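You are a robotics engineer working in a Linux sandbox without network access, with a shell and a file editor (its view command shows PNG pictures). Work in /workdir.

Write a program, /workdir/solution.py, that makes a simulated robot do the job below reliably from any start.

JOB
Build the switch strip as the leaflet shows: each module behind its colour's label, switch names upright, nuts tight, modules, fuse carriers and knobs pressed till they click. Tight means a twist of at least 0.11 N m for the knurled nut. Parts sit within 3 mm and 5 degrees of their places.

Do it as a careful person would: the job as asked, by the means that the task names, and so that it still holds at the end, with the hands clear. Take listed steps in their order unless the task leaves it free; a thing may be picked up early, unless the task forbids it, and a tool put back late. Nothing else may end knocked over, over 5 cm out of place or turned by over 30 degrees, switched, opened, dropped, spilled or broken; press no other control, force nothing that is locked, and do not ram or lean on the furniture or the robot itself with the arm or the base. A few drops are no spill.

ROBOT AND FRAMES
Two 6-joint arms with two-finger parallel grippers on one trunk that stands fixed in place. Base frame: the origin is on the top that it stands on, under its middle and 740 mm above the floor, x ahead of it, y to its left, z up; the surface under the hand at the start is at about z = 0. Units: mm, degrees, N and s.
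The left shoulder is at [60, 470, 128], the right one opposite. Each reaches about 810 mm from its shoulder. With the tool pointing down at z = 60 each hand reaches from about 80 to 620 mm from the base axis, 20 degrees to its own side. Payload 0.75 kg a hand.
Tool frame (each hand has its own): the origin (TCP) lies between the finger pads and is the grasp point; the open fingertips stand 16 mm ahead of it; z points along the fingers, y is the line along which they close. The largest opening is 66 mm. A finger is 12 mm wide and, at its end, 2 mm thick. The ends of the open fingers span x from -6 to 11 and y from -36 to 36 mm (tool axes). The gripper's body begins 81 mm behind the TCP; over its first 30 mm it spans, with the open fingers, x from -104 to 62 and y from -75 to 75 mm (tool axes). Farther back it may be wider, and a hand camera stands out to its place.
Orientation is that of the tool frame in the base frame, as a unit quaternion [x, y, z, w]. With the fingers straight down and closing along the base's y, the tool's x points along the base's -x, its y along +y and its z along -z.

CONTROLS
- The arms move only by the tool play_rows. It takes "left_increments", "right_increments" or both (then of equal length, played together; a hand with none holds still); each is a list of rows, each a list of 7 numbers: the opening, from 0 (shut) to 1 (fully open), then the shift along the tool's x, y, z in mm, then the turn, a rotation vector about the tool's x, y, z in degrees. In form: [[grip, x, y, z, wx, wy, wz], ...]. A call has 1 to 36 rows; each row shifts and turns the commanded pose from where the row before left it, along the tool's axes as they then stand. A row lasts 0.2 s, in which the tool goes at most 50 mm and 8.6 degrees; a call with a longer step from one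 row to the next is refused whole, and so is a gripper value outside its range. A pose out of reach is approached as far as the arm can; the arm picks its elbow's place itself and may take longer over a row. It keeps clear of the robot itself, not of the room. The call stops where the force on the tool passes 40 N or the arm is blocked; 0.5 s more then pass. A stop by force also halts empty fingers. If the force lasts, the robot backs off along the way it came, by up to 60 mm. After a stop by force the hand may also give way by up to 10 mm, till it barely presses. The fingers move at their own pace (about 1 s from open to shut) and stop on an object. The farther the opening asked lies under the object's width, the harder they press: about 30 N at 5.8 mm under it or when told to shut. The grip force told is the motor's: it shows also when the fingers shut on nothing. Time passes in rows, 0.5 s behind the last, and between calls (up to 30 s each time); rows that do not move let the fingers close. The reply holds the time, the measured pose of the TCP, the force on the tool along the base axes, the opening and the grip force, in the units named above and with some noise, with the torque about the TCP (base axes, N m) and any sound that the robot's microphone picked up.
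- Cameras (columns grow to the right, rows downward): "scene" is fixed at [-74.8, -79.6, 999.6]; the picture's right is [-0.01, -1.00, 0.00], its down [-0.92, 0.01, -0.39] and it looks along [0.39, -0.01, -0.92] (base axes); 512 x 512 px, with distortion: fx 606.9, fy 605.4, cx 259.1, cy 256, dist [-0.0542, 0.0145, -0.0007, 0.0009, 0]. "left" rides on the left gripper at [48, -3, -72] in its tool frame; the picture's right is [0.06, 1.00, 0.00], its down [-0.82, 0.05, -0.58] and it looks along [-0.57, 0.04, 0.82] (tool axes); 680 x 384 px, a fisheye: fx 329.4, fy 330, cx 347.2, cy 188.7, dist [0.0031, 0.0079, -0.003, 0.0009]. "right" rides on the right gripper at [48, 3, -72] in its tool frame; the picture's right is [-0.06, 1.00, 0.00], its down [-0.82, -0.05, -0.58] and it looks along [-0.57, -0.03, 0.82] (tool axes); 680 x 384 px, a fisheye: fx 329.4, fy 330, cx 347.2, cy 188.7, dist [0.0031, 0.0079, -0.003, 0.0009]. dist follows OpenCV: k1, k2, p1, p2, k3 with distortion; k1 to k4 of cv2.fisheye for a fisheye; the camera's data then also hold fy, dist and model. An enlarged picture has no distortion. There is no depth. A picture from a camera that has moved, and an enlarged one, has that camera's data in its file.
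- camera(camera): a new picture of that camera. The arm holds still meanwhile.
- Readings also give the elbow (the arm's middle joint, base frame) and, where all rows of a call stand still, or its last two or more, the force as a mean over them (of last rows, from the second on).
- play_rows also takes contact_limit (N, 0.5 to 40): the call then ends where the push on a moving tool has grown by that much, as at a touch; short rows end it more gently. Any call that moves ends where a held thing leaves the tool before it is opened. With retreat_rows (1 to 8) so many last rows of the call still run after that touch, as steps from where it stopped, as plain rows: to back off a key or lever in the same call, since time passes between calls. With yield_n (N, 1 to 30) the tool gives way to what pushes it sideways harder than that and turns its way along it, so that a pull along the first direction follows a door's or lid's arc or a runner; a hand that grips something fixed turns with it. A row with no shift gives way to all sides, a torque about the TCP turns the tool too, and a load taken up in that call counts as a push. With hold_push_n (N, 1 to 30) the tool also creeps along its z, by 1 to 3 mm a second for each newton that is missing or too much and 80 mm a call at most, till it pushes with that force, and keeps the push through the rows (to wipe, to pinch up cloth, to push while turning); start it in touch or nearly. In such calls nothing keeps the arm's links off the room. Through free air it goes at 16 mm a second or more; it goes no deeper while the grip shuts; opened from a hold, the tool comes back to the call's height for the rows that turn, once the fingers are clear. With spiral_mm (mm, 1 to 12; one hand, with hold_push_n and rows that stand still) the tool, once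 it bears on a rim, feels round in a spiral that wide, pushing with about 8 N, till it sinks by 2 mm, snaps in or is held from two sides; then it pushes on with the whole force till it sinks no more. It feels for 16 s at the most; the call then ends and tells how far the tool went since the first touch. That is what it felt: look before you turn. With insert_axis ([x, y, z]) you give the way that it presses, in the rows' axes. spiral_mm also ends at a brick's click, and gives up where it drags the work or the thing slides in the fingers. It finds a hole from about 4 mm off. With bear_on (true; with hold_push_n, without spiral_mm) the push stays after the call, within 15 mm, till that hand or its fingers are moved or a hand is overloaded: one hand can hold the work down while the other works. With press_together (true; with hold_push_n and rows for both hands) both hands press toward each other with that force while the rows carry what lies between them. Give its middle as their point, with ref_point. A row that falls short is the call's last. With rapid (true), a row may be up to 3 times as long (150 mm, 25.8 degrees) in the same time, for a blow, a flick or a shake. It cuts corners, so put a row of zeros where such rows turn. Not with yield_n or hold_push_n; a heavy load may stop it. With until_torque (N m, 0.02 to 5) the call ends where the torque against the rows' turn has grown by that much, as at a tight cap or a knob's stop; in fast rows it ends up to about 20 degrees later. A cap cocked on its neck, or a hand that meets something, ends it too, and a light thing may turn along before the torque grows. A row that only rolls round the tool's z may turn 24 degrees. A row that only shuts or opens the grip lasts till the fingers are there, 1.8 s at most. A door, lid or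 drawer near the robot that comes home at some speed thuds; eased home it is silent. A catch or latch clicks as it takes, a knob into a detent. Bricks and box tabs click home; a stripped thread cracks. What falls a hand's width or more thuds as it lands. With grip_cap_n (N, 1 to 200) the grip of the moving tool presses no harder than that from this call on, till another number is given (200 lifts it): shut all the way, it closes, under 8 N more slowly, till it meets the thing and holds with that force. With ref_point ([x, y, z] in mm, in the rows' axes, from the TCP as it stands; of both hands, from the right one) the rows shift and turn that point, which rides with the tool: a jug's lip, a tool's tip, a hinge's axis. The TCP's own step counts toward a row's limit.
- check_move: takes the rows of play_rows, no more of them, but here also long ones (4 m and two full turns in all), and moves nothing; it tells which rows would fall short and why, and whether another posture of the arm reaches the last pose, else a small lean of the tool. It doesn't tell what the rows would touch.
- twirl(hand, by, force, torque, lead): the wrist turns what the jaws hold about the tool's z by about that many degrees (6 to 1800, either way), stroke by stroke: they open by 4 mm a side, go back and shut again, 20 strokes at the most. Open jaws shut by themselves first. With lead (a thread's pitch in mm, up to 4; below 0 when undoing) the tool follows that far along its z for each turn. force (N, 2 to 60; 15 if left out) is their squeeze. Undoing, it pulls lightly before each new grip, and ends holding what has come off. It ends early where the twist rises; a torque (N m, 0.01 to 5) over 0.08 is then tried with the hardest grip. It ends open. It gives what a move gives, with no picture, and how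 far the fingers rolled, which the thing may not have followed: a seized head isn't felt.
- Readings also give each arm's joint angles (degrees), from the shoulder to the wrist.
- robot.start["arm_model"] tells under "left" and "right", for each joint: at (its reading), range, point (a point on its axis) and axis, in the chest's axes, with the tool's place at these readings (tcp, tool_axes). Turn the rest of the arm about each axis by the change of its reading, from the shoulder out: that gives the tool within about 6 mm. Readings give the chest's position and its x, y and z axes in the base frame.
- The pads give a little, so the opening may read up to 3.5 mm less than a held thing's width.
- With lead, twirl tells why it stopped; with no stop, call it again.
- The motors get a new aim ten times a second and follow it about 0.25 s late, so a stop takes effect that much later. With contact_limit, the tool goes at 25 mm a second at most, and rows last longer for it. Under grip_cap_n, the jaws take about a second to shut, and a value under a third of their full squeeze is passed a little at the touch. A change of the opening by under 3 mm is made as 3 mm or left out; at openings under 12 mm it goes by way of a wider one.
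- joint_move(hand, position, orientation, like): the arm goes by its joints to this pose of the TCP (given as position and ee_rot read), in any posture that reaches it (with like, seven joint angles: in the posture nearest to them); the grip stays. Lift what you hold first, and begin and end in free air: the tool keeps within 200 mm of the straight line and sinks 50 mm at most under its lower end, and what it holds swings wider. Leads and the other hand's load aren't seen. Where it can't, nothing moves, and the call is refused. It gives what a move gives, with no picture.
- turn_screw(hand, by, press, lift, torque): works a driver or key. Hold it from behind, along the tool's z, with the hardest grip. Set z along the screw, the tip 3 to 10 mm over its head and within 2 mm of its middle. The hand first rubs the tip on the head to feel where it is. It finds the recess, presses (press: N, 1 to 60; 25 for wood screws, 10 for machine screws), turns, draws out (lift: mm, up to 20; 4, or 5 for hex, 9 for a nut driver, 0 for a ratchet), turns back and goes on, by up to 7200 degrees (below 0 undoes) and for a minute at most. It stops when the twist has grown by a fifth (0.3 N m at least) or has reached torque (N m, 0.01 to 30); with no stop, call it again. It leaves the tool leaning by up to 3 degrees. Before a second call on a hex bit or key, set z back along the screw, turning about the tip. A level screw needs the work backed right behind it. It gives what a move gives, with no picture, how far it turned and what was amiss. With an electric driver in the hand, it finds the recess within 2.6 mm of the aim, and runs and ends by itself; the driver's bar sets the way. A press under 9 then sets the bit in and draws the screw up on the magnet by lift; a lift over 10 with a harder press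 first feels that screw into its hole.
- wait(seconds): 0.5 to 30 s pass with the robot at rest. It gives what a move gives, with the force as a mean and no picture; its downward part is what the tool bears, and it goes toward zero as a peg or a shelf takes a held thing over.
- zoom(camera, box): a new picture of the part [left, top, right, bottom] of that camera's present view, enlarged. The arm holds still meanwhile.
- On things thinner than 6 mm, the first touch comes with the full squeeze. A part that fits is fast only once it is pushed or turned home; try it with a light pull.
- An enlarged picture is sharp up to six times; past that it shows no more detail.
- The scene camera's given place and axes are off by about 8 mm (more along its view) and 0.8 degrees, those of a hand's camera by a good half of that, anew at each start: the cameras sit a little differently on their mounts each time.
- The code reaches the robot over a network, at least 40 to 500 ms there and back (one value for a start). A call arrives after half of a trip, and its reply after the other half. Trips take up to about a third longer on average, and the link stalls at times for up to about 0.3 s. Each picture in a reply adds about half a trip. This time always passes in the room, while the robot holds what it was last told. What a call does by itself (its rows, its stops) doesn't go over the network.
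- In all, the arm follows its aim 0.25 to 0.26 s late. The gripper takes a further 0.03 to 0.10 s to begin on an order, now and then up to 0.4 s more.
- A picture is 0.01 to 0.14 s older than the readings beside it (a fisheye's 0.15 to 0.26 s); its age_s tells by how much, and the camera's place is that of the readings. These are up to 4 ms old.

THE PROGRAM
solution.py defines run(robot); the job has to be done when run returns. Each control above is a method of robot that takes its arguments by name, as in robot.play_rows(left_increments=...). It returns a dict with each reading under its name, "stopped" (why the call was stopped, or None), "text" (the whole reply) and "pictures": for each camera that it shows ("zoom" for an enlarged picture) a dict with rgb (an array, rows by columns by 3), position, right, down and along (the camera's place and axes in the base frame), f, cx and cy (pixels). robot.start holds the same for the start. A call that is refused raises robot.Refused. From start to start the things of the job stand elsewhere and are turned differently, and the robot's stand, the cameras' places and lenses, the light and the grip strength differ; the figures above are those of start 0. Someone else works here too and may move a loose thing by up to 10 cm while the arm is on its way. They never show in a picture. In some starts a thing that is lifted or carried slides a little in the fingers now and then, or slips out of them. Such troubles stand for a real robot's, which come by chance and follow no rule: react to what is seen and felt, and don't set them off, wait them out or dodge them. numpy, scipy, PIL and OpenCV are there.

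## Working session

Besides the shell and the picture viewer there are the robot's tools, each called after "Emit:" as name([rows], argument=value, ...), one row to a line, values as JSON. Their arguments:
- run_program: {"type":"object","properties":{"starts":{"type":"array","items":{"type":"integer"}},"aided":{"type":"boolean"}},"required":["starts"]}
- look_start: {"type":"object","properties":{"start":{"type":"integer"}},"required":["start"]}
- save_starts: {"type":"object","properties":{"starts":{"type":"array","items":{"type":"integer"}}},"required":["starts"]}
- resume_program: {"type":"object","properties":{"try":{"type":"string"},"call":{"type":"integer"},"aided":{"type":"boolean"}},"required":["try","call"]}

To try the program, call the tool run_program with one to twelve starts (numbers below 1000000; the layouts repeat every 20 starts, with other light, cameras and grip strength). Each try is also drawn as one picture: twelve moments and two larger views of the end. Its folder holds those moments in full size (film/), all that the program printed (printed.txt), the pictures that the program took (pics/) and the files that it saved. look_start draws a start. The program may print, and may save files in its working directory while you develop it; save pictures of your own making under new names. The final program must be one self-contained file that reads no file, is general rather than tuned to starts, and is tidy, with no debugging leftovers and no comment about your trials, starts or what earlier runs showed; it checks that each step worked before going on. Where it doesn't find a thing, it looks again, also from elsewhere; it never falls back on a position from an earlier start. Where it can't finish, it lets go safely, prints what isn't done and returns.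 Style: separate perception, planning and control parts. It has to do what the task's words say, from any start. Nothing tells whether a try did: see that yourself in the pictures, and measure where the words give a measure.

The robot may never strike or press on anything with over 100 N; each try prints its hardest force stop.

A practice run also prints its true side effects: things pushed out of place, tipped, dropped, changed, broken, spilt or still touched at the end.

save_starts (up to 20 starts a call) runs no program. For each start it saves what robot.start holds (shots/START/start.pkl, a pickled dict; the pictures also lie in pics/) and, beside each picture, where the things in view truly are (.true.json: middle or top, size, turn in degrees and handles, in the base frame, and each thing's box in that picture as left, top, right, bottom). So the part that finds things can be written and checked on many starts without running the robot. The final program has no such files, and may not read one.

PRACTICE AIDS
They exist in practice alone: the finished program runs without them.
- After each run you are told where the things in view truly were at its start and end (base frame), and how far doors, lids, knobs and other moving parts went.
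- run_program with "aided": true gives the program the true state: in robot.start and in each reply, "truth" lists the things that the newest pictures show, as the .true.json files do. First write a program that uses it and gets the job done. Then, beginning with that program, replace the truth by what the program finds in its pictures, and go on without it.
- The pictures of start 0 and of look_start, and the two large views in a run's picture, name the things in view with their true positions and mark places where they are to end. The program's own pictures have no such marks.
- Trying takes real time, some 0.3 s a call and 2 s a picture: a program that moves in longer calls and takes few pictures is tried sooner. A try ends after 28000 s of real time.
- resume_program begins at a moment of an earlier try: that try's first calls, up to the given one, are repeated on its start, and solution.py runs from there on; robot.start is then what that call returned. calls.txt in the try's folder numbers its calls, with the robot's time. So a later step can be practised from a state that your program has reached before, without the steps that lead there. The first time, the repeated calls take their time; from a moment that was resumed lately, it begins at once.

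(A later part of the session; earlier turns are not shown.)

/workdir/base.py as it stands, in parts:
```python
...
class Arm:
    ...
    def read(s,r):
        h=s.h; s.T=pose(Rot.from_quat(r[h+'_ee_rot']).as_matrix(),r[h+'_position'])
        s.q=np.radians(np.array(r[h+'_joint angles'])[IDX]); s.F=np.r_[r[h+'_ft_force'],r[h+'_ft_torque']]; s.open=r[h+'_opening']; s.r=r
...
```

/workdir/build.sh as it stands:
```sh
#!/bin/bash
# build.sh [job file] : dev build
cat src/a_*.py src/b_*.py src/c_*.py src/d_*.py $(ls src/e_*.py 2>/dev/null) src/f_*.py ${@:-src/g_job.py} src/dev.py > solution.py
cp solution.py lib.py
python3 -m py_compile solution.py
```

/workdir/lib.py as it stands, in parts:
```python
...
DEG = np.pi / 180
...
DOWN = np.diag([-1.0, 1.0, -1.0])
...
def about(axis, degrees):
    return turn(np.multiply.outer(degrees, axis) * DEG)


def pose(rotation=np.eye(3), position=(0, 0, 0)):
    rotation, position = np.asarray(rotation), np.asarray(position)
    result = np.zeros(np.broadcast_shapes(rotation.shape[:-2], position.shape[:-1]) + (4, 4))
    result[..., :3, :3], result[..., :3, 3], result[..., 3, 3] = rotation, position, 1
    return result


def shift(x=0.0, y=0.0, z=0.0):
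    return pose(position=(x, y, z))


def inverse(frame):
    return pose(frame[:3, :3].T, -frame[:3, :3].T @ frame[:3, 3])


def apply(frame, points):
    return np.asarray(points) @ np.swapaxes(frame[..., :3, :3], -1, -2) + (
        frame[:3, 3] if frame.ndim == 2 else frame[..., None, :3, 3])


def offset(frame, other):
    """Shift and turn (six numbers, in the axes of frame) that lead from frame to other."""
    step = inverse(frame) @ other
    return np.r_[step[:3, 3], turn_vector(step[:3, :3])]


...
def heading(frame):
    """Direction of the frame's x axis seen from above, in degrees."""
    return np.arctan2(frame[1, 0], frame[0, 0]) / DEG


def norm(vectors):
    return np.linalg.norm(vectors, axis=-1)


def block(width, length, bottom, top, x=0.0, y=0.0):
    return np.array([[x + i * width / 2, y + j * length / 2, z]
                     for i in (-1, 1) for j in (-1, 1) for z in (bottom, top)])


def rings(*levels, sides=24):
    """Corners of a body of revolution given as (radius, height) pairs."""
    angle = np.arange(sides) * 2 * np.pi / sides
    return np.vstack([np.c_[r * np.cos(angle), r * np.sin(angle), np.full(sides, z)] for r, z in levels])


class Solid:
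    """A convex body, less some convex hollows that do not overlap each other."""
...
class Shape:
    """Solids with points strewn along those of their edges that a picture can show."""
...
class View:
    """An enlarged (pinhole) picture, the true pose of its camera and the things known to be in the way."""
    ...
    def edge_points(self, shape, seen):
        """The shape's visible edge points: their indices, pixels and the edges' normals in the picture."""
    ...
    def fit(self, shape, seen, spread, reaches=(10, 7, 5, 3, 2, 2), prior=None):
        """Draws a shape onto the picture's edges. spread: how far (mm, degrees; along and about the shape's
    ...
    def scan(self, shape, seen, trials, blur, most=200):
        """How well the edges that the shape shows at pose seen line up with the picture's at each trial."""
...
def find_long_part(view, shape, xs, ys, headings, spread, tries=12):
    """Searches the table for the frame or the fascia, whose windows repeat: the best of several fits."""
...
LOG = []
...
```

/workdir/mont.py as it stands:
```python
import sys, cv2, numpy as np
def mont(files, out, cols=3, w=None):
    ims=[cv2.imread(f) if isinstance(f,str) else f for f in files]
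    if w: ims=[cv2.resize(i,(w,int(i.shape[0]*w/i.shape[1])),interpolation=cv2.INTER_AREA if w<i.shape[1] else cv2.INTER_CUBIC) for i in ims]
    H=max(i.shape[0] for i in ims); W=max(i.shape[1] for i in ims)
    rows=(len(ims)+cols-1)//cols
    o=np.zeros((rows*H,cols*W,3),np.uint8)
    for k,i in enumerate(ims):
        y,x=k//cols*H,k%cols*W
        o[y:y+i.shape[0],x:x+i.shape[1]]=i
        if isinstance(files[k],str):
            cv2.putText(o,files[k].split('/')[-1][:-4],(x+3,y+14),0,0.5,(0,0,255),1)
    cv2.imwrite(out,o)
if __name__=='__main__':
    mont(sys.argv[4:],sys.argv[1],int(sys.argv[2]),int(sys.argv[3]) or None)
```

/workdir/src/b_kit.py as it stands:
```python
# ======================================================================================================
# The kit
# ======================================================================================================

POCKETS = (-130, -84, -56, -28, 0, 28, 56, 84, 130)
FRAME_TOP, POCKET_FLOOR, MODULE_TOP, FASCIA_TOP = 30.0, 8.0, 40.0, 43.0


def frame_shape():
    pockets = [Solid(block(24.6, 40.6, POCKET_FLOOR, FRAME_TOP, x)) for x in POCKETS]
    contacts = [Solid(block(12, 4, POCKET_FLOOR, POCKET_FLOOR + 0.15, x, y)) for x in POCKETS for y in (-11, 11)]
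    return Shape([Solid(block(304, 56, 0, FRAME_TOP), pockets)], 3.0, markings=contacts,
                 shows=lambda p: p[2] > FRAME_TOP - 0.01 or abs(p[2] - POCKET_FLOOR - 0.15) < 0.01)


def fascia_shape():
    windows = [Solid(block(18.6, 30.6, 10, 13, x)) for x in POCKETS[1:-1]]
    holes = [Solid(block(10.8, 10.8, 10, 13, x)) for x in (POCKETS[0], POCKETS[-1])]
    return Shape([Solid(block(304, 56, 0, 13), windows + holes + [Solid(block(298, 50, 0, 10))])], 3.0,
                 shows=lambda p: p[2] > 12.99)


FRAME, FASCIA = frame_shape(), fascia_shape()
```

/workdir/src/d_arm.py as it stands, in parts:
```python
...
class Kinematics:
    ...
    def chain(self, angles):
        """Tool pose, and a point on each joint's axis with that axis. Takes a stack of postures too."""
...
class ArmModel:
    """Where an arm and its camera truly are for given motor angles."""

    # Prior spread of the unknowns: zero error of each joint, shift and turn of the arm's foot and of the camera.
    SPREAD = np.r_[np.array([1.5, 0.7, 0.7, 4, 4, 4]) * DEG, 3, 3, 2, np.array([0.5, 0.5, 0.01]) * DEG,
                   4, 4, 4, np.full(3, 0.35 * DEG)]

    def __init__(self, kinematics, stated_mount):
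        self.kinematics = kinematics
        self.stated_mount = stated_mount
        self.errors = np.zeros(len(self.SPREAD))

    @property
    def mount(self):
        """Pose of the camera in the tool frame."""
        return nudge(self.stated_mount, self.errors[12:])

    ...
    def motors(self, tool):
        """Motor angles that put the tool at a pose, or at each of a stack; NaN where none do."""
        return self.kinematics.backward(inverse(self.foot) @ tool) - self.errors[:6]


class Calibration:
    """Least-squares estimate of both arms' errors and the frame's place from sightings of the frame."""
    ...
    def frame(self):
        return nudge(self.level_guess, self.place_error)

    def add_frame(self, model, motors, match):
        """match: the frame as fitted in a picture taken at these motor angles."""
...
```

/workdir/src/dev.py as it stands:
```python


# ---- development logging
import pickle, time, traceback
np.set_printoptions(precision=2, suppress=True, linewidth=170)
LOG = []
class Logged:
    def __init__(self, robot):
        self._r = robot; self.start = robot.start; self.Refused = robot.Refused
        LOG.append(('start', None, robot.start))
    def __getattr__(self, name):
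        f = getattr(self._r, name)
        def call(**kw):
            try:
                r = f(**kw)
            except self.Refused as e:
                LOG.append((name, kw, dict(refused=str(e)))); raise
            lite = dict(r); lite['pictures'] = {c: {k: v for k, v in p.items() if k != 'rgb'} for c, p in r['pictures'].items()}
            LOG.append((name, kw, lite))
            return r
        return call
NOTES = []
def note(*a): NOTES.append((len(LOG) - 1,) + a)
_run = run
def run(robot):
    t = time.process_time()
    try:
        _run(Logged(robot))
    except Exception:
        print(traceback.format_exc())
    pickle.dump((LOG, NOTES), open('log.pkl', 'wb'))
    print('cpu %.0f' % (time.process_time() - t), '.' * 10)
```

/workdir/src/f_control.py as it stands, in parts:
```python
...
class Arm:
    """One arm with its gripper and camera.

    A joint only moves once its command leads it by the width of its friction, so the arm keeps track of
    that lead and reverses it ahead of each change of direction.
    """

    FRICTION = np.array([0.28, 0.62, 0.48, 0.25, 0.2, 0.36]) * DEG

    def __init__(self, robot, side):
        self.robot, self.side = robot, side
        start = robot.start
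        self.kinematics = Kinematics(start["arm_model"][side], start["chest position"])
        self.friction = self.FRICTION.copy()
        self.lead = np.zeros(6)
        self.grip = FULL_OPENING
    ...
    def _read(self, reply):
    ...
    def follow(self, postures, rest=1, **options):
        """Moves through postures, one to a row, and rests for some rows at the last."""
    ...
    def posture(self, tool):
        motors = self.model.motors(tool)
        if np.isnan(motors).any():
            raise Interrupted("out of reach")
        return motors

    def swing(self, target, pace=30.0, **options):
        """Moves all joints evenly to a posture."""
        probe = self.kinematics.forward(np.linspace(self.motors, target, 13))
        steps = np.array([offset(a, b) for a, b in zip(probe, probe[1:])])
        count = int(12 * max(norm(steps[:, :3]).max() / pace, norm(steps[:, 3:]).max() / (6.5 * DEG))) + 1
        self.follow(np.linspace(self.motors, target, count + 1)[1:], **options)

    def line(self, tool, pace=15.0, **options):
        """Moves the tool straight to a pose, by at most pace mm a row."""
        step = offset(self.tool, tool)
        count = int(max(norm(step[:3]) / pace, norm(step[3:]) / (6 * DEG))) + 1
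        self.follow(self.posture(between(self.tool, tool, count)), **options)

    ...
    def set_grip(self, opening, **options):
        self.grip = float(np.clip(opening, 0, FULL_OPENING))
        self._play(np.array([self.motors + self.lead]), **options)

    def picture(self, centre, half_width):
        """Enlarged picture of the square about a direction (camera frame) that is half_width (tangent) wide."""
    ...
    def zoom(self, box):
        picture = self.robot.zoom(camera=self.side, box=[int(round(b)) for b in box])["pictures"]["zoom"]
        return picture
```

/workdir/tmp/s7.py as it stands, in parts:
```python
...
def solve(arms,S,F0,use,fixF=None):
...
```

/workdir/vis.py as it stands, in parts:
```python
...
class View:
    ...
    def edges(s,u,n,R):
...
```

View /workdir/tmp/a.png

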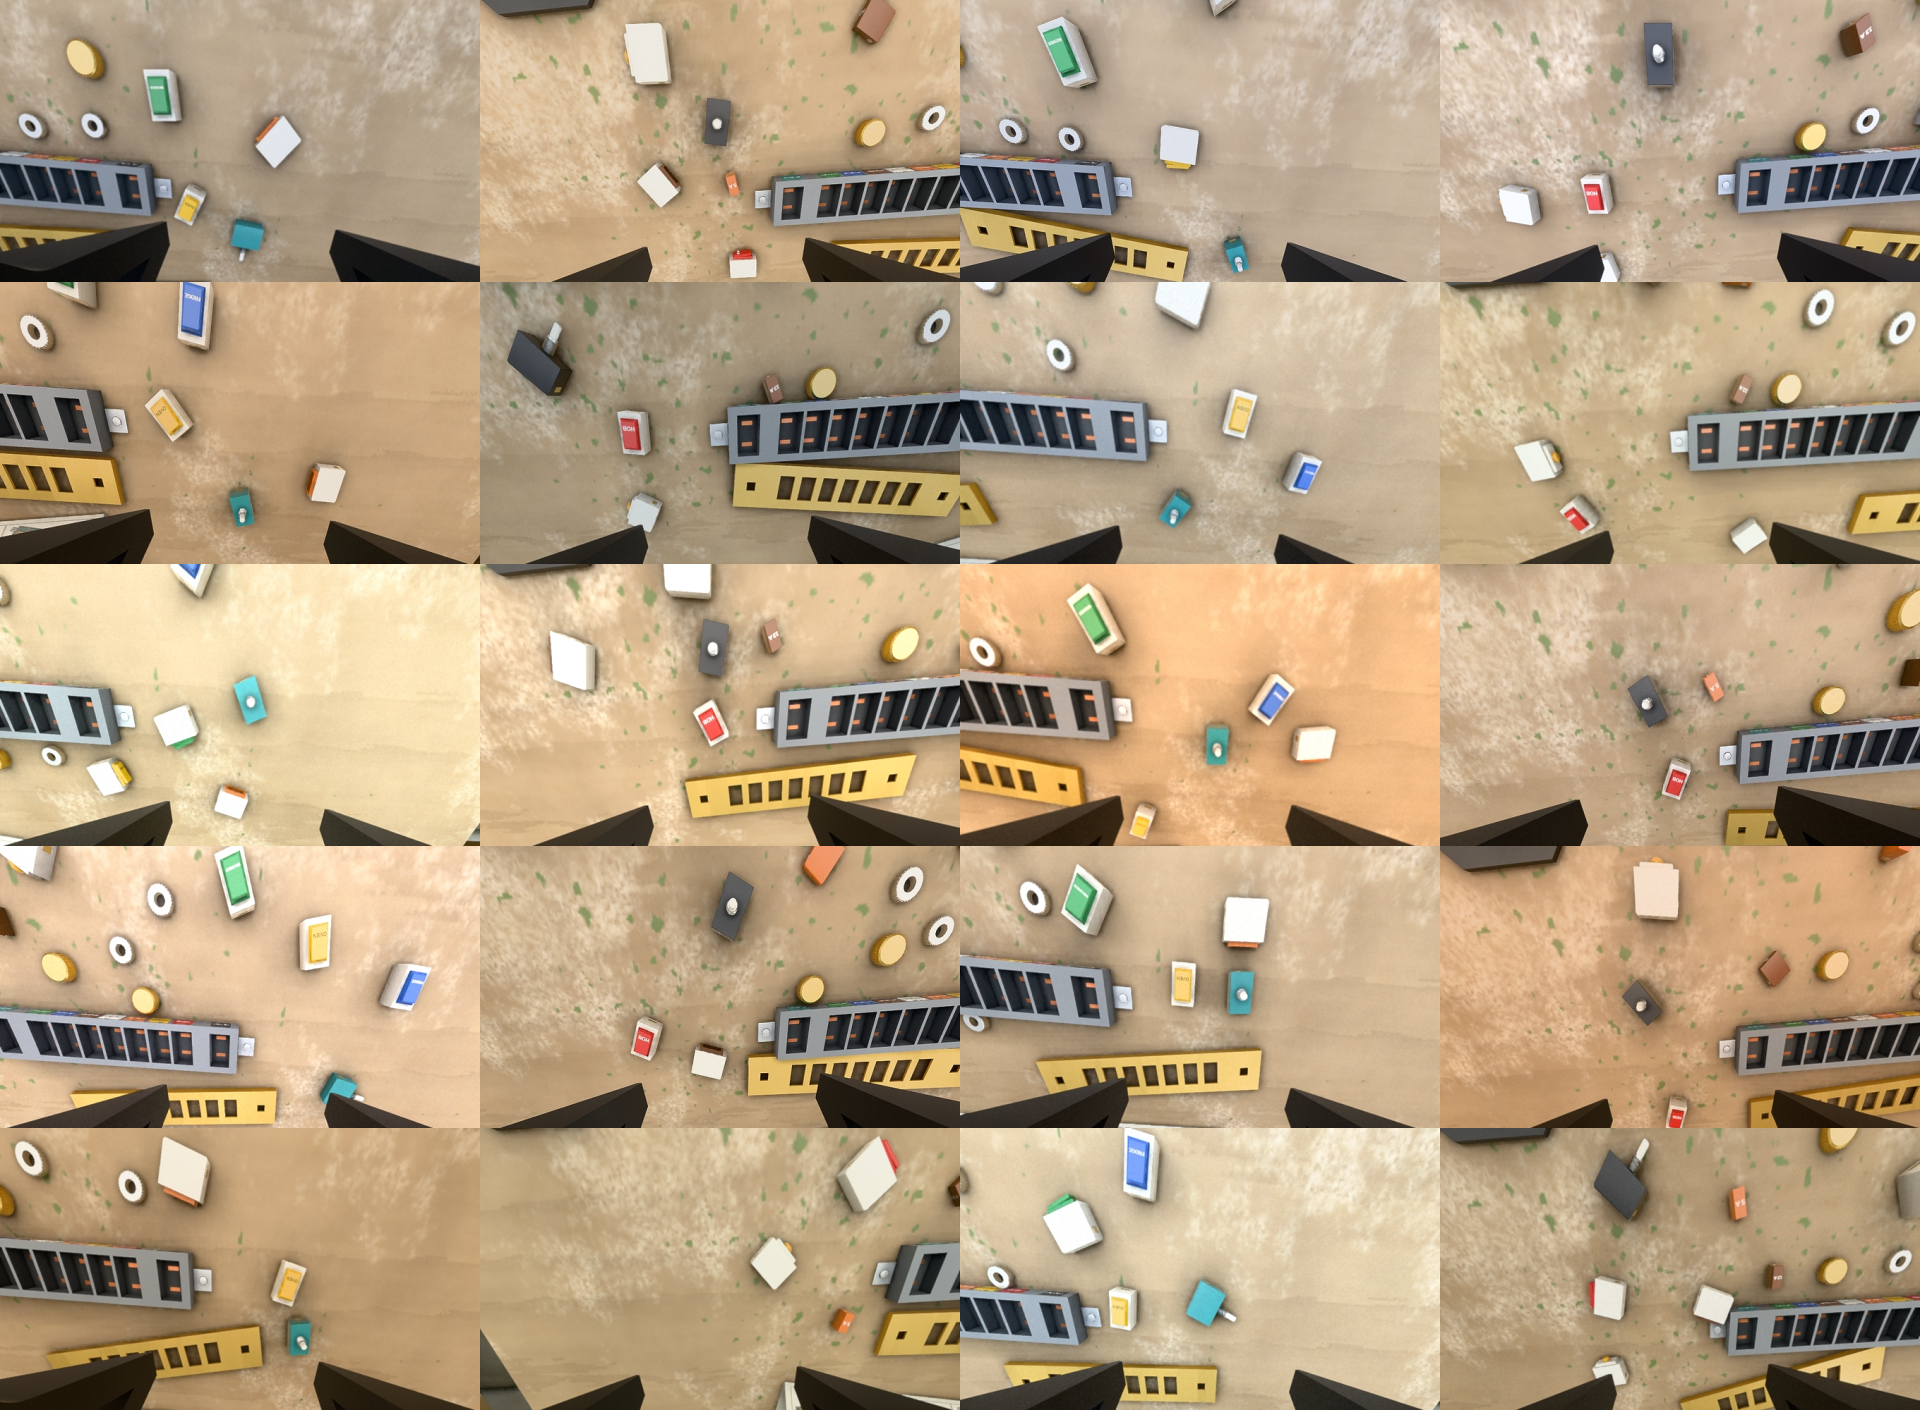

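```bash
cd /workdir && python3 - <<'E'
s=open('src/b_kit.py').read()
s=s.replace('''FRAME, FASCIA = frame_shape(), fascia_shape()
''','''def chamfered(width, length, height, chamfer, hollows=()):
    return Solid(np.r_[block(width, length, 1.2 * chamfer, height),
                       block(width - 2 * chamfer, length - 2 * chamfer, 0, 0)], hollows)


def module_shape(*tops):
    return Shape([chamfered(24, 40, 32, 1.3), *tops])


FRAME, FASCIA = frame_shape(), fascia_shape()
BEZEL = block(18, 30, 32, 36)
SWITCH = module_shape(Solid(BEZEL), Solid(apply(pose(about(X, 6), (0, 0, 39.2)), block(14.7, 26.4, -5, 0))))
LAMP = module_shape(Solid(BEZEL), Solid(rings((6, 36), (6, 38.2), (3.6, 40.6))))
HOLDER = module_shape(Solid(BEZEL, [Solid(block(11.6, 23.6, 32.2, 36))]))
DIMMER = module_shape(Solid(rings((5, 32), (5, 45))), Solid(rings((3, 45), (3, 58.7))))
CARRIER = Shape([chamfered(11, 23, 27.5, 0.9)], 1.0)
NUT = Shape([Solid(rings((11.2, 0), (11.2, 10)), [Solid(rings((5.4, 0), (5.4, 10)))])])
KNOB = Shape([Solid(rings((13.3, 0), (13.3, 16.5), (11.8, 18)))])

# The fingers touch only along the edge of their tips; PINCH is the middle between these edges.
PINCH = shift(3.5, 0, 15.8)


def finger(side, opening, margin=0.0):
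    """The two convex pieces of the finger on the tool's +y or -y side."""
    def section(z, x_low, x_high, inner, outer):
        return [(x, side * (opening / 2 + y), z) for x in (x_low - margin, x_high + margin)
                for y in (inner - margin, outer + margin)]
    waist = section(-20, -14.5, 15.5, 3.5, 18)
    return [Solid(section(15.8 + margin, -1.5, 8.5, 0, 1.5) + waist),
            Solid(waist + section(-35, -20, 24, 4, 42) + section(-81, -36, 24, 4, 42))]
''')
open('src/b_kit.py','w').write(s)
s=open('src/d_arm.py').read()
s=s.replace("np.array([1.5, 0.7, 0.7, 4, 4, 4]) * DEG, 3, 3, 2, np.array([0.5, 0.5, 0.01]) * DEG,\n                   4, 4, 4,","np.array([1.2, 0.5, 0.5, 3, 3, 3]) * DEG, 3, 3, 2, np.array([0.4, 0.4, 0.01]) * DEG,\n                   4, 4, 7,")
open('src/d_arm.py','w').write(s)
s=open('src/f_control.py').read()
s=s.replace("np.array([0.28, 0.62, 0.48, 0.25, 0.2, 0.36])","np.array([0.3, 0.52, 0.44, 0.12, 0.1, 0.3])")
open('src/f_control.py','w').write(s)
E
cat > e4.py <<'E'
def ok(q): return ~np.isnan(q).any(-1)&(np.abs(q[...,[3,5]])<165*DEG).all(-1)&(q[...,4]<118*DEG)&(q[...,4]>25*DEG)&(q[...,2]>25*DEG)
def lookpose(a,aim,yaw,ty,tx,d):
    c=np.array(list(itertools.product(range(-60,61,15),range(-30,31,10),range(-30,31,10),(0,-30))),float)
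    R=about(Z,yaw+c[:,0])@DOWN@about(Y,ty+c[:,1])@about(X,tx+c[:,2]); m=a.model.mount
    ray=R@(m[:3,:3]@np.array([0,-.31,.95])); T=pose(R,aim-ray*(d+c[:,3:])-R@m[:3,3]); q=a.model.motors(T)
    hull=apply(T,block(170,150,-120,-81,-21)); good=ok(q)&(T[:,2,3]>100)&(hull[...,2].min(1)>110)&((hull[...,0]<455+(hull[...,2])*.15)|(hull[...,2]>330)).all(1)&(ray[:,2]<-.7)
    cost=np.where(good,norm(c/(30,10,10,30)),np.inf); k=cost.argmin()
    return q[k] if good[k] else None
U=np.array([1,1,1,DEG,DEG,DEG])
def mkview(a,p,extra=()):
    b=[(Shape(finger(1,a.opening,1.)+finger(-1,a.opening,1.),50),inverse(a.model.mount))]
    return View(p,a.tool@a.model.mount,b+list(extra))
def shot(a,point,half,extra=()):
    c=apply(inverse(a.tool@a.model.mount),np.array([point]))[0]; return mkview(a,a.picture(c,half/c[2]),extra)
def show(name,v,items):
    im=np.clip(v.image,0,255).astype(np.uint8)[:,:,::-1].copy()
    for k,(sh,seen) in enumerate(items):
        for p in v.edge_points(sh,seen)[1]: cv2.circle(im,(int(p[0]*16),int(p[1]*16)),14,[(255,0,255),(0,255,0)][k%2],-1,cv2.LINE_AA,4)
    cv2.imwrite(f'o{len(LOG):03d}_{name}.jpg',im)
def calibrate(a,cal):
    sg=1 if a.side=='left' else -1
    a.swing(a.posture(pose(DOWN,[290,-80,270])),rest=2); v=mkview(a,a.zoom((90,0,600,300)))
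    m=find_long_part(v,FRAME,np.arange(220,460,4),np.arange(-300,160,4),np.arange(-99,-80,3),(20,20,20,5,5,5)); cal.add_frame(a.model,a.motors,m)
    for yaw,ty,tx,along,d in ((0,0,0,-sg*70,200),(sg*-90,0,0,-sg*60,190),(sg*-170,10,sg*20,-sg*80,220),(sg*70,0,0,-sg*110,190),(sg*-60,-25,0,-sg*60,220)):
        a.swing(lookpose(a,apply(cal.frame,[along,0,30]),yaw,ty,tx,d),rest=2); v=mkview(a,a.zoom((130,0,560,300))); f=cal.frame
        m=find_long_part(v,FRAME,f[0,3]+np.arange(-20,21,4),f[1,3]+np.arange(-20,21,4),heading(f)+np.arange(-3,4,3),(20,20,20,5,5,5),5)
        cal.add_frame(a.model,a.motors,m)
def locate(v,sh,P,r=12):
    d=np.array([[x,y,0] for x in np.arange(-r,r+.1,1) for y in np.arange(-r,r+.1,1)]); tr=inverse(v.camera)@pose(position=d)@P
    m=v.fit(sh,tr[v.scan(sh,inverse(v.camera)@P,tr,3).argmax()],(3,3,.3,.2,.2,3)); show('loc',v,[(sh,m.seen)]); return v.camera@m.seen,m
def hover(a,T,within=.5):
    for k in range(6):
        e=offset(a.tool@PINCH,T@PINCH)
        if norm(e[:2])<within and abs(e[2])<1.2 and norm(e[3:])<.7*DEG: break
        if norm(e[3:])>.7*DEG: a.line(T,rest=2); continue
        tool,pts,ax=a.kinematics.chain(a.motors+a.model.errors[:6]); J=np.cross(ax[:3],(tool@PINCH)[:3,3]-pts[:3]).T
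        dq=np.linalg.solve(J,tool[:3,:3]@e[:3]); dq=np.where(np.abs(dq)*norm(J.T)>.2,dq,0)
        a.follow([a.motors+np.r_[dq,0,0,0]],rest=2)
    print('  hover',k,e/U)
def rep(a,tag,part=None):
    r=a.reply; t=[l for l in r['text'].split('\n') if not l.startswith(('left','right','chest','clock'))]
    print(tag,a.tool[:3,3] if part is None else offset(part[0],a.tool@part[1])/U,'F',a.force,r[a.side+'_ft_torque'],'op',a.opening,r[a.side+'_gripper_force'],r['stopped'],t)
def raw(a,rows,**k):
    a._read(a.robot.play_rows(**{a.side+'_increments':[[a.grip/66]+[float(x) for x in r] for r in rows]},**k))
def pick(a,name,sh,zt,width,flip=0):
    t=[t for t in a.robot.start['truth'] if t['name']==name][0]; P=pose(about(Z,t['yaw']),[*t['centre'][:2],0])
    G=pose(about(Z,flip)@DOWN,[0,0,zt])@inverse(PINCH)
    a.set_grip(min(66,width+16)); a.swing(a.posture(shift(z=85)@P@G@shift(-15,0,0)),rest=2)
    P,m=locate(shot(a,apply(P,[0,0,16]),45),sh,P); print(name,round(m.support,2),P[:3,3],heading(P),t['centre'],t['yaw'])
    P=pose(about(Z,heading(P)),P[:3,3])
    a.line(shift(z=25)@P@G); a.line(shift(z=6)@P@G,pace=8); a.line(P@G,pace=4,rest=2); hover(a,P@G,.8); rep(a,'at',(P,inverse(G)))
    a.set_grip(0); rep(a,'shut',(P,inverse(G))); H=inverse(a.tool)@P
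    a.line(shift(z=95)@a.tool,rest=2); rep(a,'up')
    v=shot(a,apply(a.tool@H,[0,0,16]),35); m=v.fit(sh,inverse(a.model.mount)@H,(2,2,2,3,3,3)); show('held',v,[(sh,m.seen)])
    print(' held',round(m.support,2),offset(H,a.model.mount@m.seen)/U,offset(inverse(G),a.model.mount@m.seen)/U); return a.model.mount@m.seen
def above(a,cal,sh,H,S,gap):
    a.swing(a.posture(shift(z=gap+60)@cal.frame@S@inverse(H))); a.line(shift(z=gap+8)@cal.frame@S@inverse(H),rest=2)
    v=shot(a,apply(a.tool@H,[0,0,16]),35); m=v.fit(sh,inverse(a.model.mount)@H,(1,1,1,2,2,2)); print(' held',round(m.support,2),offset(H,a.model.mount@m.seen)/U); H=a.model.mount@m.seen
    v=mkview(a,a.zoom((130,0,560,300)),[(sh,m.seen)]); f=v.fit(FRAME,inverse(v.camera)@cal.frame,(.5,.5,.5,.15,.15,.15),(5,3,2,2)); show('above',v,[(FRAME,f.seen)])
    goal=v.camera@f.seen@S; print(' frame',round(f.support,2),f.count,offset(cal.frame@S,goal)/U)
    a.line(shift(z=gap+4)@goal@inverse(H),pace=2,rest=2); rep(a,' 4',(goal,H)); a.line(shift(z=gap+2)@goal@inverse(H),pace=2,rest=2); hover(a,shift(z=gap+2)@goal@inverse(H)); rep(a,' 2',(goal,H))
    return goal,H
def check(a,sh,H,goal):
    v=shot(a,apply(a.tool@H,[0,0,26]),35); m=v.fit(sh,inverse(a.model.mount)@H,(1,1,3,2,2,2)); show('in',v,[(sh,m.seen)]); print(' seen',round(m.support,2),offset(goal,v.camera@m.seen)/U)
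def run(robot):
    arms={h:Arm(robot,h) for h in('left','right')}; cal=Calibration([a.model for a in arms.values()])
    a=arms['left']; a.swing(a.posture(pose(DOWN,[300,480,250]))); a=arms['right']; calibrate(a,cal)
    a.swing(a.posture(pose(DOWN,[300,-250,150])))
    H=pick(a,'red switch module',SWITCH,25,40,180); goal,H=above(a,cal,SWITCH,H,shift(-28,0,8),22)
    for z in (19,14,8,4,2,0,-2,-4,-6,-8):
        T=shift(z=z)@goal@inverse(H); 
        if z>=4: a.line(T,pace=2,rest=2)
        else: raw(a,[[0,0,2,0,0,0],[0]*6,[0]*6])
        rep(a,f'z{z}',(goal,H))
    check(a,SWITCH,H,goal); raw(a,[[0,0,-4,0,0,0],[0]*6]); rep(a,'relax',(goal,H)); a.set_grip(50); rep(a,'open',(goal,H)); a.line(shift(z=90)@a.tool); 
    H=pick(a,'black dimmer module',DIMMER,25,40,180); goal,H=above(a,cal,DIMMER,H,shift(130,0,8),22)
    for n in (8,15,22,28):
        raw(a,[[0]*6]*12,hold_push_n=n); rep(a,f'push{n}',(goal,H))
    check(a,DIMMER,H,goal); a.set_grip(50); rep(a,'open',(goal,H)); a.line(shift(z=90)@a.tool); rep(a,'end')
E
./build.sh e4.py
```

```text
(no output)
```

Emit:
run_program(starts=[0], aided=true)

```text
start 0: the program ran to its end; ended at 138 s after 72 calls; force stops 0; side effects: none; picture: runs/011_start0/film.png
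truly, at the start (base frame, mm): brass fascia middle [446.0, -132.0, 7.0], turned -89.0 degrees; red switch module middle [432.0, -339.0, 20.0], turned -100.0 degrees; yellow switch module middle [363.0, 101.0, 20.0], turned -115.0 degrees; blue switch module middle [139.0, 102.0, 20.0], turned -93.0 degrees; green switch module middle [254.0, 78.0, 20.0], turned -85.0 degrees; white pilot lamp middle [327.0, -411.0, 12.0], turned 113.0 degrees; orange fuse holder middle [284.0, 201.0, 12.0], turned 50.0 degrees; brown fuse holder middle [206.0, -229.0, 12.0], turned -44.0 degrees; black dimmer module middle [138.0, -285.0, 30.0], turned -119.0 degrees; teal dimmer module middle [415.0, 177.0, 12.0], turned -7.0 degrees; orange fuse carrier middle [311.0, -299.0, 14.0], turned -55.0 degrees; brown fuse carrier middle [298.0, -228.0, 14.0], turned -125.0 degrees; knurled nut middle [287.0, -6.0, 5.0], turned -113.0 degrees; knurled nut middle [293.0, -75.0, 5.0], turned -108.0 degrees; dimmer knob middle [292.0, -156.0, 9.0], turned -111.0 degrees; dimmer knob middle [231.0, 2.0, 9.0], turned -82.0 degrees
truly, at the end (base frame, mm): brass fascia middle [446.0, -132.0, 7.0], turned -89.0 degrees; red switch module middle [350.0, -72.0, 28.0], turned -90.0 degrees; yellow switch module middle [363.0, 101.0, 20.0], turned -115.0 degrees; blue switch module middle [139.0, 102.0, 20.0], turned -93.0 degrees; green switch module middle [254.0, 78.0, 20.0], turned -85.0 degrees; white pilot lamp middle [327.0, -411.0, 12.0], turned 113.0 degrees; orange fuse holder middle [284.0, 201.0, 12.0], turned 50.0 degrees; brown fuse holder middle [206.0, -229.0, 12.0], turned -44.0 degrees; black dimmer module middle [350.0, -230.0, 38.0], turned -90.0 degrees; teal dimmer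 module middle [415.0, 177.0, 12.0], turned -7.0 degrees; orange fuse carrier middle [311.0, -299.0, 14.0], turned -55.0 degrees; brown fuse carrier middle [298.0, -228.0, 14.0], turned -125.0 degrees; knurled nut middle [287.0, -6.0, 5.0], turned -113.0 degrees; knurled nut middle [293.0, -75.0, 5.0], turned -108.0 degrees; dimmer knob middle [292.0, -156.0, 9.0], turned -111.0 degrees; dimmer knob middle [231.0, 2.0, 9.0], turned -82.0 degrees
0.28  4.87  0.    0.24 -0.08] F [0.  2.1 3.5] [-0.11, 0.04, -0.1] op 39.0 30.1 None []
z2 [-0.13 -0.37  1.38 -0.11  0.07 -0.09] F [-0.6  1.2  2.9] [-0.06, 0.05, -0.12] op 39.0 29.8 None []
z0 [-0.25 -0.18 -0.13 -0.12  0.05 -0.1 ] F [0.7 1.5 4.1] [-0.12, 0.11, -0.05] op 39.0 29.8 None []
z-2 [-0.33 -0.4  -1.   -0.13  0.05 -0.08] F [0.6 2.3 5.5] [-0.19, 0.06, -0.09] op 39.0 30.0 None []
z-4 [-0.44 -0.3  -1.   -0.11  0.07 -0.08] F [0.9 2.6 9.1] [-0.39, 0.11, -0.14] op 39.0 29.9 None []
z-6 [-1.11  0.39 -1.25  0.03  0.26 -0.1 ] F [ 1.2  3.  11.6] [-0.39, 0.03, -0.09] op 39.0 30.1 None []
z-8 [-1.11  0.38 -1.34  0.02  0.25 -0.1 ] F [-2.6 -0.3 10.8] [-0.39, 0.07, -0.14] op 39.0 30.2 None []
 seen 0.43 [-1.31  0.14 -1.85 -0.43  0.02  0.03]
relax [-1.11  0.39 -1.25  0.03  0.26 -0.1 ] F [-0.5  0.4  7.9] [-0.3, 0.01, -0.06] op 39.0 30.3 None []
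open [-0.46 -1.09 -4.56 -0.36 -0.1  -0.09] F [-4.5 -3.2  5.1] [-0.02, -0.31, -0.09] op 49.5 0.0 None []
black dimmer module 0.77 [ 131.39 -286.86   -0.04] -119.47294952274078 [138.0, -285.0, 30.0] -119.0
  hover 0 [-0.3   0.16  0.32  0.04 -0.36 -0.1 ]
at [ 0.46  0.14  0.32 -0.04 -0.36 -0.1 ] F [-1.6  1.7  3.5] [-0.1, 0.04, -0.02] op 56.0 0.0 None []
shut [ 0.66  0.32 -0.27  0.01 -0.23 -0.92] F [ 1.4 -0.8  6.3] [0.02, 0.29, 0.08] op 39.0 29.5 None []
up [ 132.74 -285.47  135.4 ] F [ 1.2 -1.7 -6.7] [0.13, 0.03, 0.02] op 39.0 30.3 None []
 held 0.67 [-0.01  0.51 -0.92  0.28 -0.22 -1.08] [-0.68  0.17 -0.65  0.27  0.01 -0.16]
 held 0.52 [-0.17 -0.1  -0.29 -0.17  0.25 -0.4 ]
 frame 0.87 576 [ 0.06 -0.14 -0.34 -0.04 -0.04 -0.03]
 4 [-1.09  0.36 24.97  0.12  0.03  0.18] F [ 1.9 -0.2  3.8] [-0.05, 0.16, 0.1] op 39.0 29.6 None []
  hover 4 [ 0.14 -0.1  -1.05 -0.06 -0.   -0.2 ]
 2 [-0.12 -0.09 22.95  0.06 -0.   -0.2 ] F [-0.7  0.7  2.2] [0.11, -0.08, 0.08] op 39.0 29.6 None []
push8 [-0.59 -0.2  -1.44 -0.01 -0.02 -0.14] F [-0.3  0.  12.2] [-0.06, 0.15, 0.01] op 39.0 29.5 None []
push15 [-0.74  0.03 -1.56  0.07  0.04 -0.14] F [-2.2 -1.2 16.9] [-0.4, 0.44, 0.1] op 39.0 29.6 None []
push22 [-0.98  0.73 -1.82  0.25  0.19 -0.17] F [-5.6 -2.  24.7] [-0.48, 0.5, 0.07] op 39.0 30.0 None []
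push28 [-1.14  0.77 -2.33  0.32  0.25 -0.16] F [-6.9 -4.6 29.7] [-0.6, 0.62, 0.06] op 39.0 30.0 None []
 seen 0.46 [-1.17  0.63 -1.69  0.03  0.38  0.16]
open [-1.76  5.66 -3.71  1.03  0.78 -0.48] F [-1.  -3.9 25. ] [-0.45, 0.9, 0.16] op 50.0 0.2 None []
end [ 347.45 -229.35  121.09] F [ 0.7 -0.2 -4.7] [0.01, -0.17, -0.04] op 50.0 0.0 None []
cpu 3 ..........
```

```bash
cd /workdir && head -22 runs/011_start0/printed.txt; ls runs/011_start0; python3 mont.py tmp/a.png 4 480 runs/011_start0/o*.jpg; python3 - <<'E'
import pickle
L,N=pickle.load(open('runs/011_start0/log.pkl','rb'))
for n,k,r in L[1:]:
    if k and 'hold_push_n' in k: print(r['text'][-900:]); print(r.keys()); break
print([ (i,l[2]['text'][-100:]) for i,l in enumerate(L) if 'click' in l[2].get('text','') or 'sound' in l[2].get('text','')])
E
```

```text
red switch module 0.68 [ 423.39 -345.17   -0.44] -100.84786459688902 [432.0, -339.0, 20.0] -100.0
  hover 0 [-0.45  0.3   0.05  0.23 -0.12 -0.2 ]
at [ 0.51  0.2   0.05 -0.23 -0.12 -0.2 ] F [-8.3 -4.1  0.2] [0.03, 0.08, 0.05] op 56.0 0.0 None []
shut [ 0.13  0.5  -0.02 -0.01 -0.29 -0.25] F [-6.4 -2.7  1.3] [-0.03, -0.14, 0.05] op 39.0 30.3 None []
up [ 423.96 -341.52  133.54] F [ 0.4 -1.2 -5.4] [-0.01, -0.14, 0.02] op 39.0 30.2 None []
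 held 0.48 [-0.77  0.54 -1.39  0.55 -0.49 -0.65] [-0.9   0.03 -1.37  0.56 -0.19 -0.4 ]
 held 0.55 [-0.05 -0.14 -0.32 -0.39 -0.36  0.05]
 frame 0.98 365 [ 0.01 -0.12 -0.06 -0.01 -0.07  0.1 ]
 4 [ 1.38 -1.66 21.29 -0.44 -0.36 -0.15] F [ 8.4 11.1 -0.9] [-0.11, 0.09, -0.05] op 39.0 29.5 None []
  hover 2 [ 0.33  0.36  0.31 -0.08  0.33  0.1 ]
 2 [-0.45  0.39 24.33  0.08  0.33  0.1 ] F [1.9 4.8 2.1] [-0.04, -0.03, -0.1] op 39.0 29.7 None []
z19 [-1.04  1.01 22.99  0.27  0.45  0.14] F [1.  1.3 3.3] [-0.06, 0.1, 0.14] op 39.0 29.7 None []
z14 [-0.37 -0.12 14.59  0.34  0.05  0.14] F [-0.1  0.6  2.4] [-0.04, 0.12, 0.11] op 39.0 30.3 None []
z8 [-0.29 -0.24  9.17  0.06  0.12  0.01] F [1.2 2.1 3.8] [-0.1, -0.02, -0.03] op 39.0 30.2 None []
z4 [-0.38 -0.28  4.87  0.    0.24 -0.08] F [0.  2.1 3.5] [-0.11, 0.04, -0.1] op 39.0 30.1 None []
z2 [-0.13 -0.37  1.38 -0.11  0.07 -0.09] F [-0.6  1.2  2.9] [-0.06, 0.05, -0.12] op 39.0 29.8 None []
z0 [-0.25 -0.18 -0.13 -0.12  0.05 -0.1 ] F [0.7 1.5 4.1] [-0.12, 0.11, -0.05] op 39.0 29.8 None []
z-2 [-0.33 -0.4  -1.   -0.13  0.05 -0.08] F [0.6 2.3 5.5] [-0.19, 0.06, -0.09] op 39.0 30.0 None []
z-4 [-0.44 -0.3  -1.   -0.11  0.07 -0.08] F [0.9 2.6 9.1] [-0.39, 0.11, -0.14] op 39.0 29.9 None []
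z-6 [-1.11  0.39 -1.25  0.03  0.26 -0.1 ] F [ 1.2  3.  11.6] [-0.39, 0.03, -0.09] op 39.0 30.1 None []
z-8 [-1.11  0.38 -1.34  0.02  0.25 -0.1 ] F [-2.6 -0.3 10.8] [-0.39, 0.07, -0.14] op 39.0 30.2 None []
 seen 0.43 [-1.31  0.14 -1.85 -0.43  0.02  0.03]
calls.txt
film
film.png
log.pkl
o019_loc.jpg
o025_held.jpg
o029_above.jpg
o044_in.jpg
o050_loc.jpg
o056_held.jpg
o060_above.jpg
o071_in.jpg
pics
printed.txt
solution.py
clock: 123.9
left_position: [297.0, 479.7, 249.7]
left_ee_rot: [0.0, 1.0, -0.009, -0.001]
left_ft_force: [5.0, -1.3, 4.0]
left_mean force: [5.02, -0.88, 3.62]
left_ft_torque: [0.03, 0.04, 0.05]
left_opening: 66.0
left_gripper_force: 0.0
left_joint angles: [-3.2, -22.8, 0.0, 108.7, 1.0, 94.3, -3.1]
left_elbow: [-0.9, 467.2, 427.9]
right_position: [346.6, -221.1, 48.8]
right_ee_rot: [-0.696, 0.717, 0.01, 0.023]
right_ft_force: [-0.3, 0.0, 12.2]
right_mean force: [0.42, 0.64, 6.97]
right_ft_torque: [-0.06, 0.15, 0.01]
right_opening: 39.0
right_gripper_force: 29.5
right_joint angles: [40.3, 11.5, 0.0, 111.1, 1.5, 54.8, -48.8]
right_elbow: [149.8, -393.9, 409.9]
right joints allow a turn about the tool's z of: [220.0, -120.0]
chest position: [0.1, 0.1, 128.0]
chest axes: [[1.0, 0.0, 0.0001], [0.0, 1.0, -0.0001], [-0.0001, 0.0001, 1.0]]
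dict_keys(['stopped', 'text', 'clock', 'left_position', 'left_ee_rot', 'left_ft_force', 'left_mean force', 'left_ft_torque', 'left_opening', 'left_gripper_force', 'left_joint angles', 'left_elbow', 'right_position', 'right_ee_rot', 'right_ft_force', 'right_mean force', 'right_ft_torque', 'right_opening', 'right_gripper_force', 'right_joint angles', 'right_elbow', "right joints allow a turn about the tool's z of", 'chest position', 'chest axes', 'truth', 'pictures'])
[]
```

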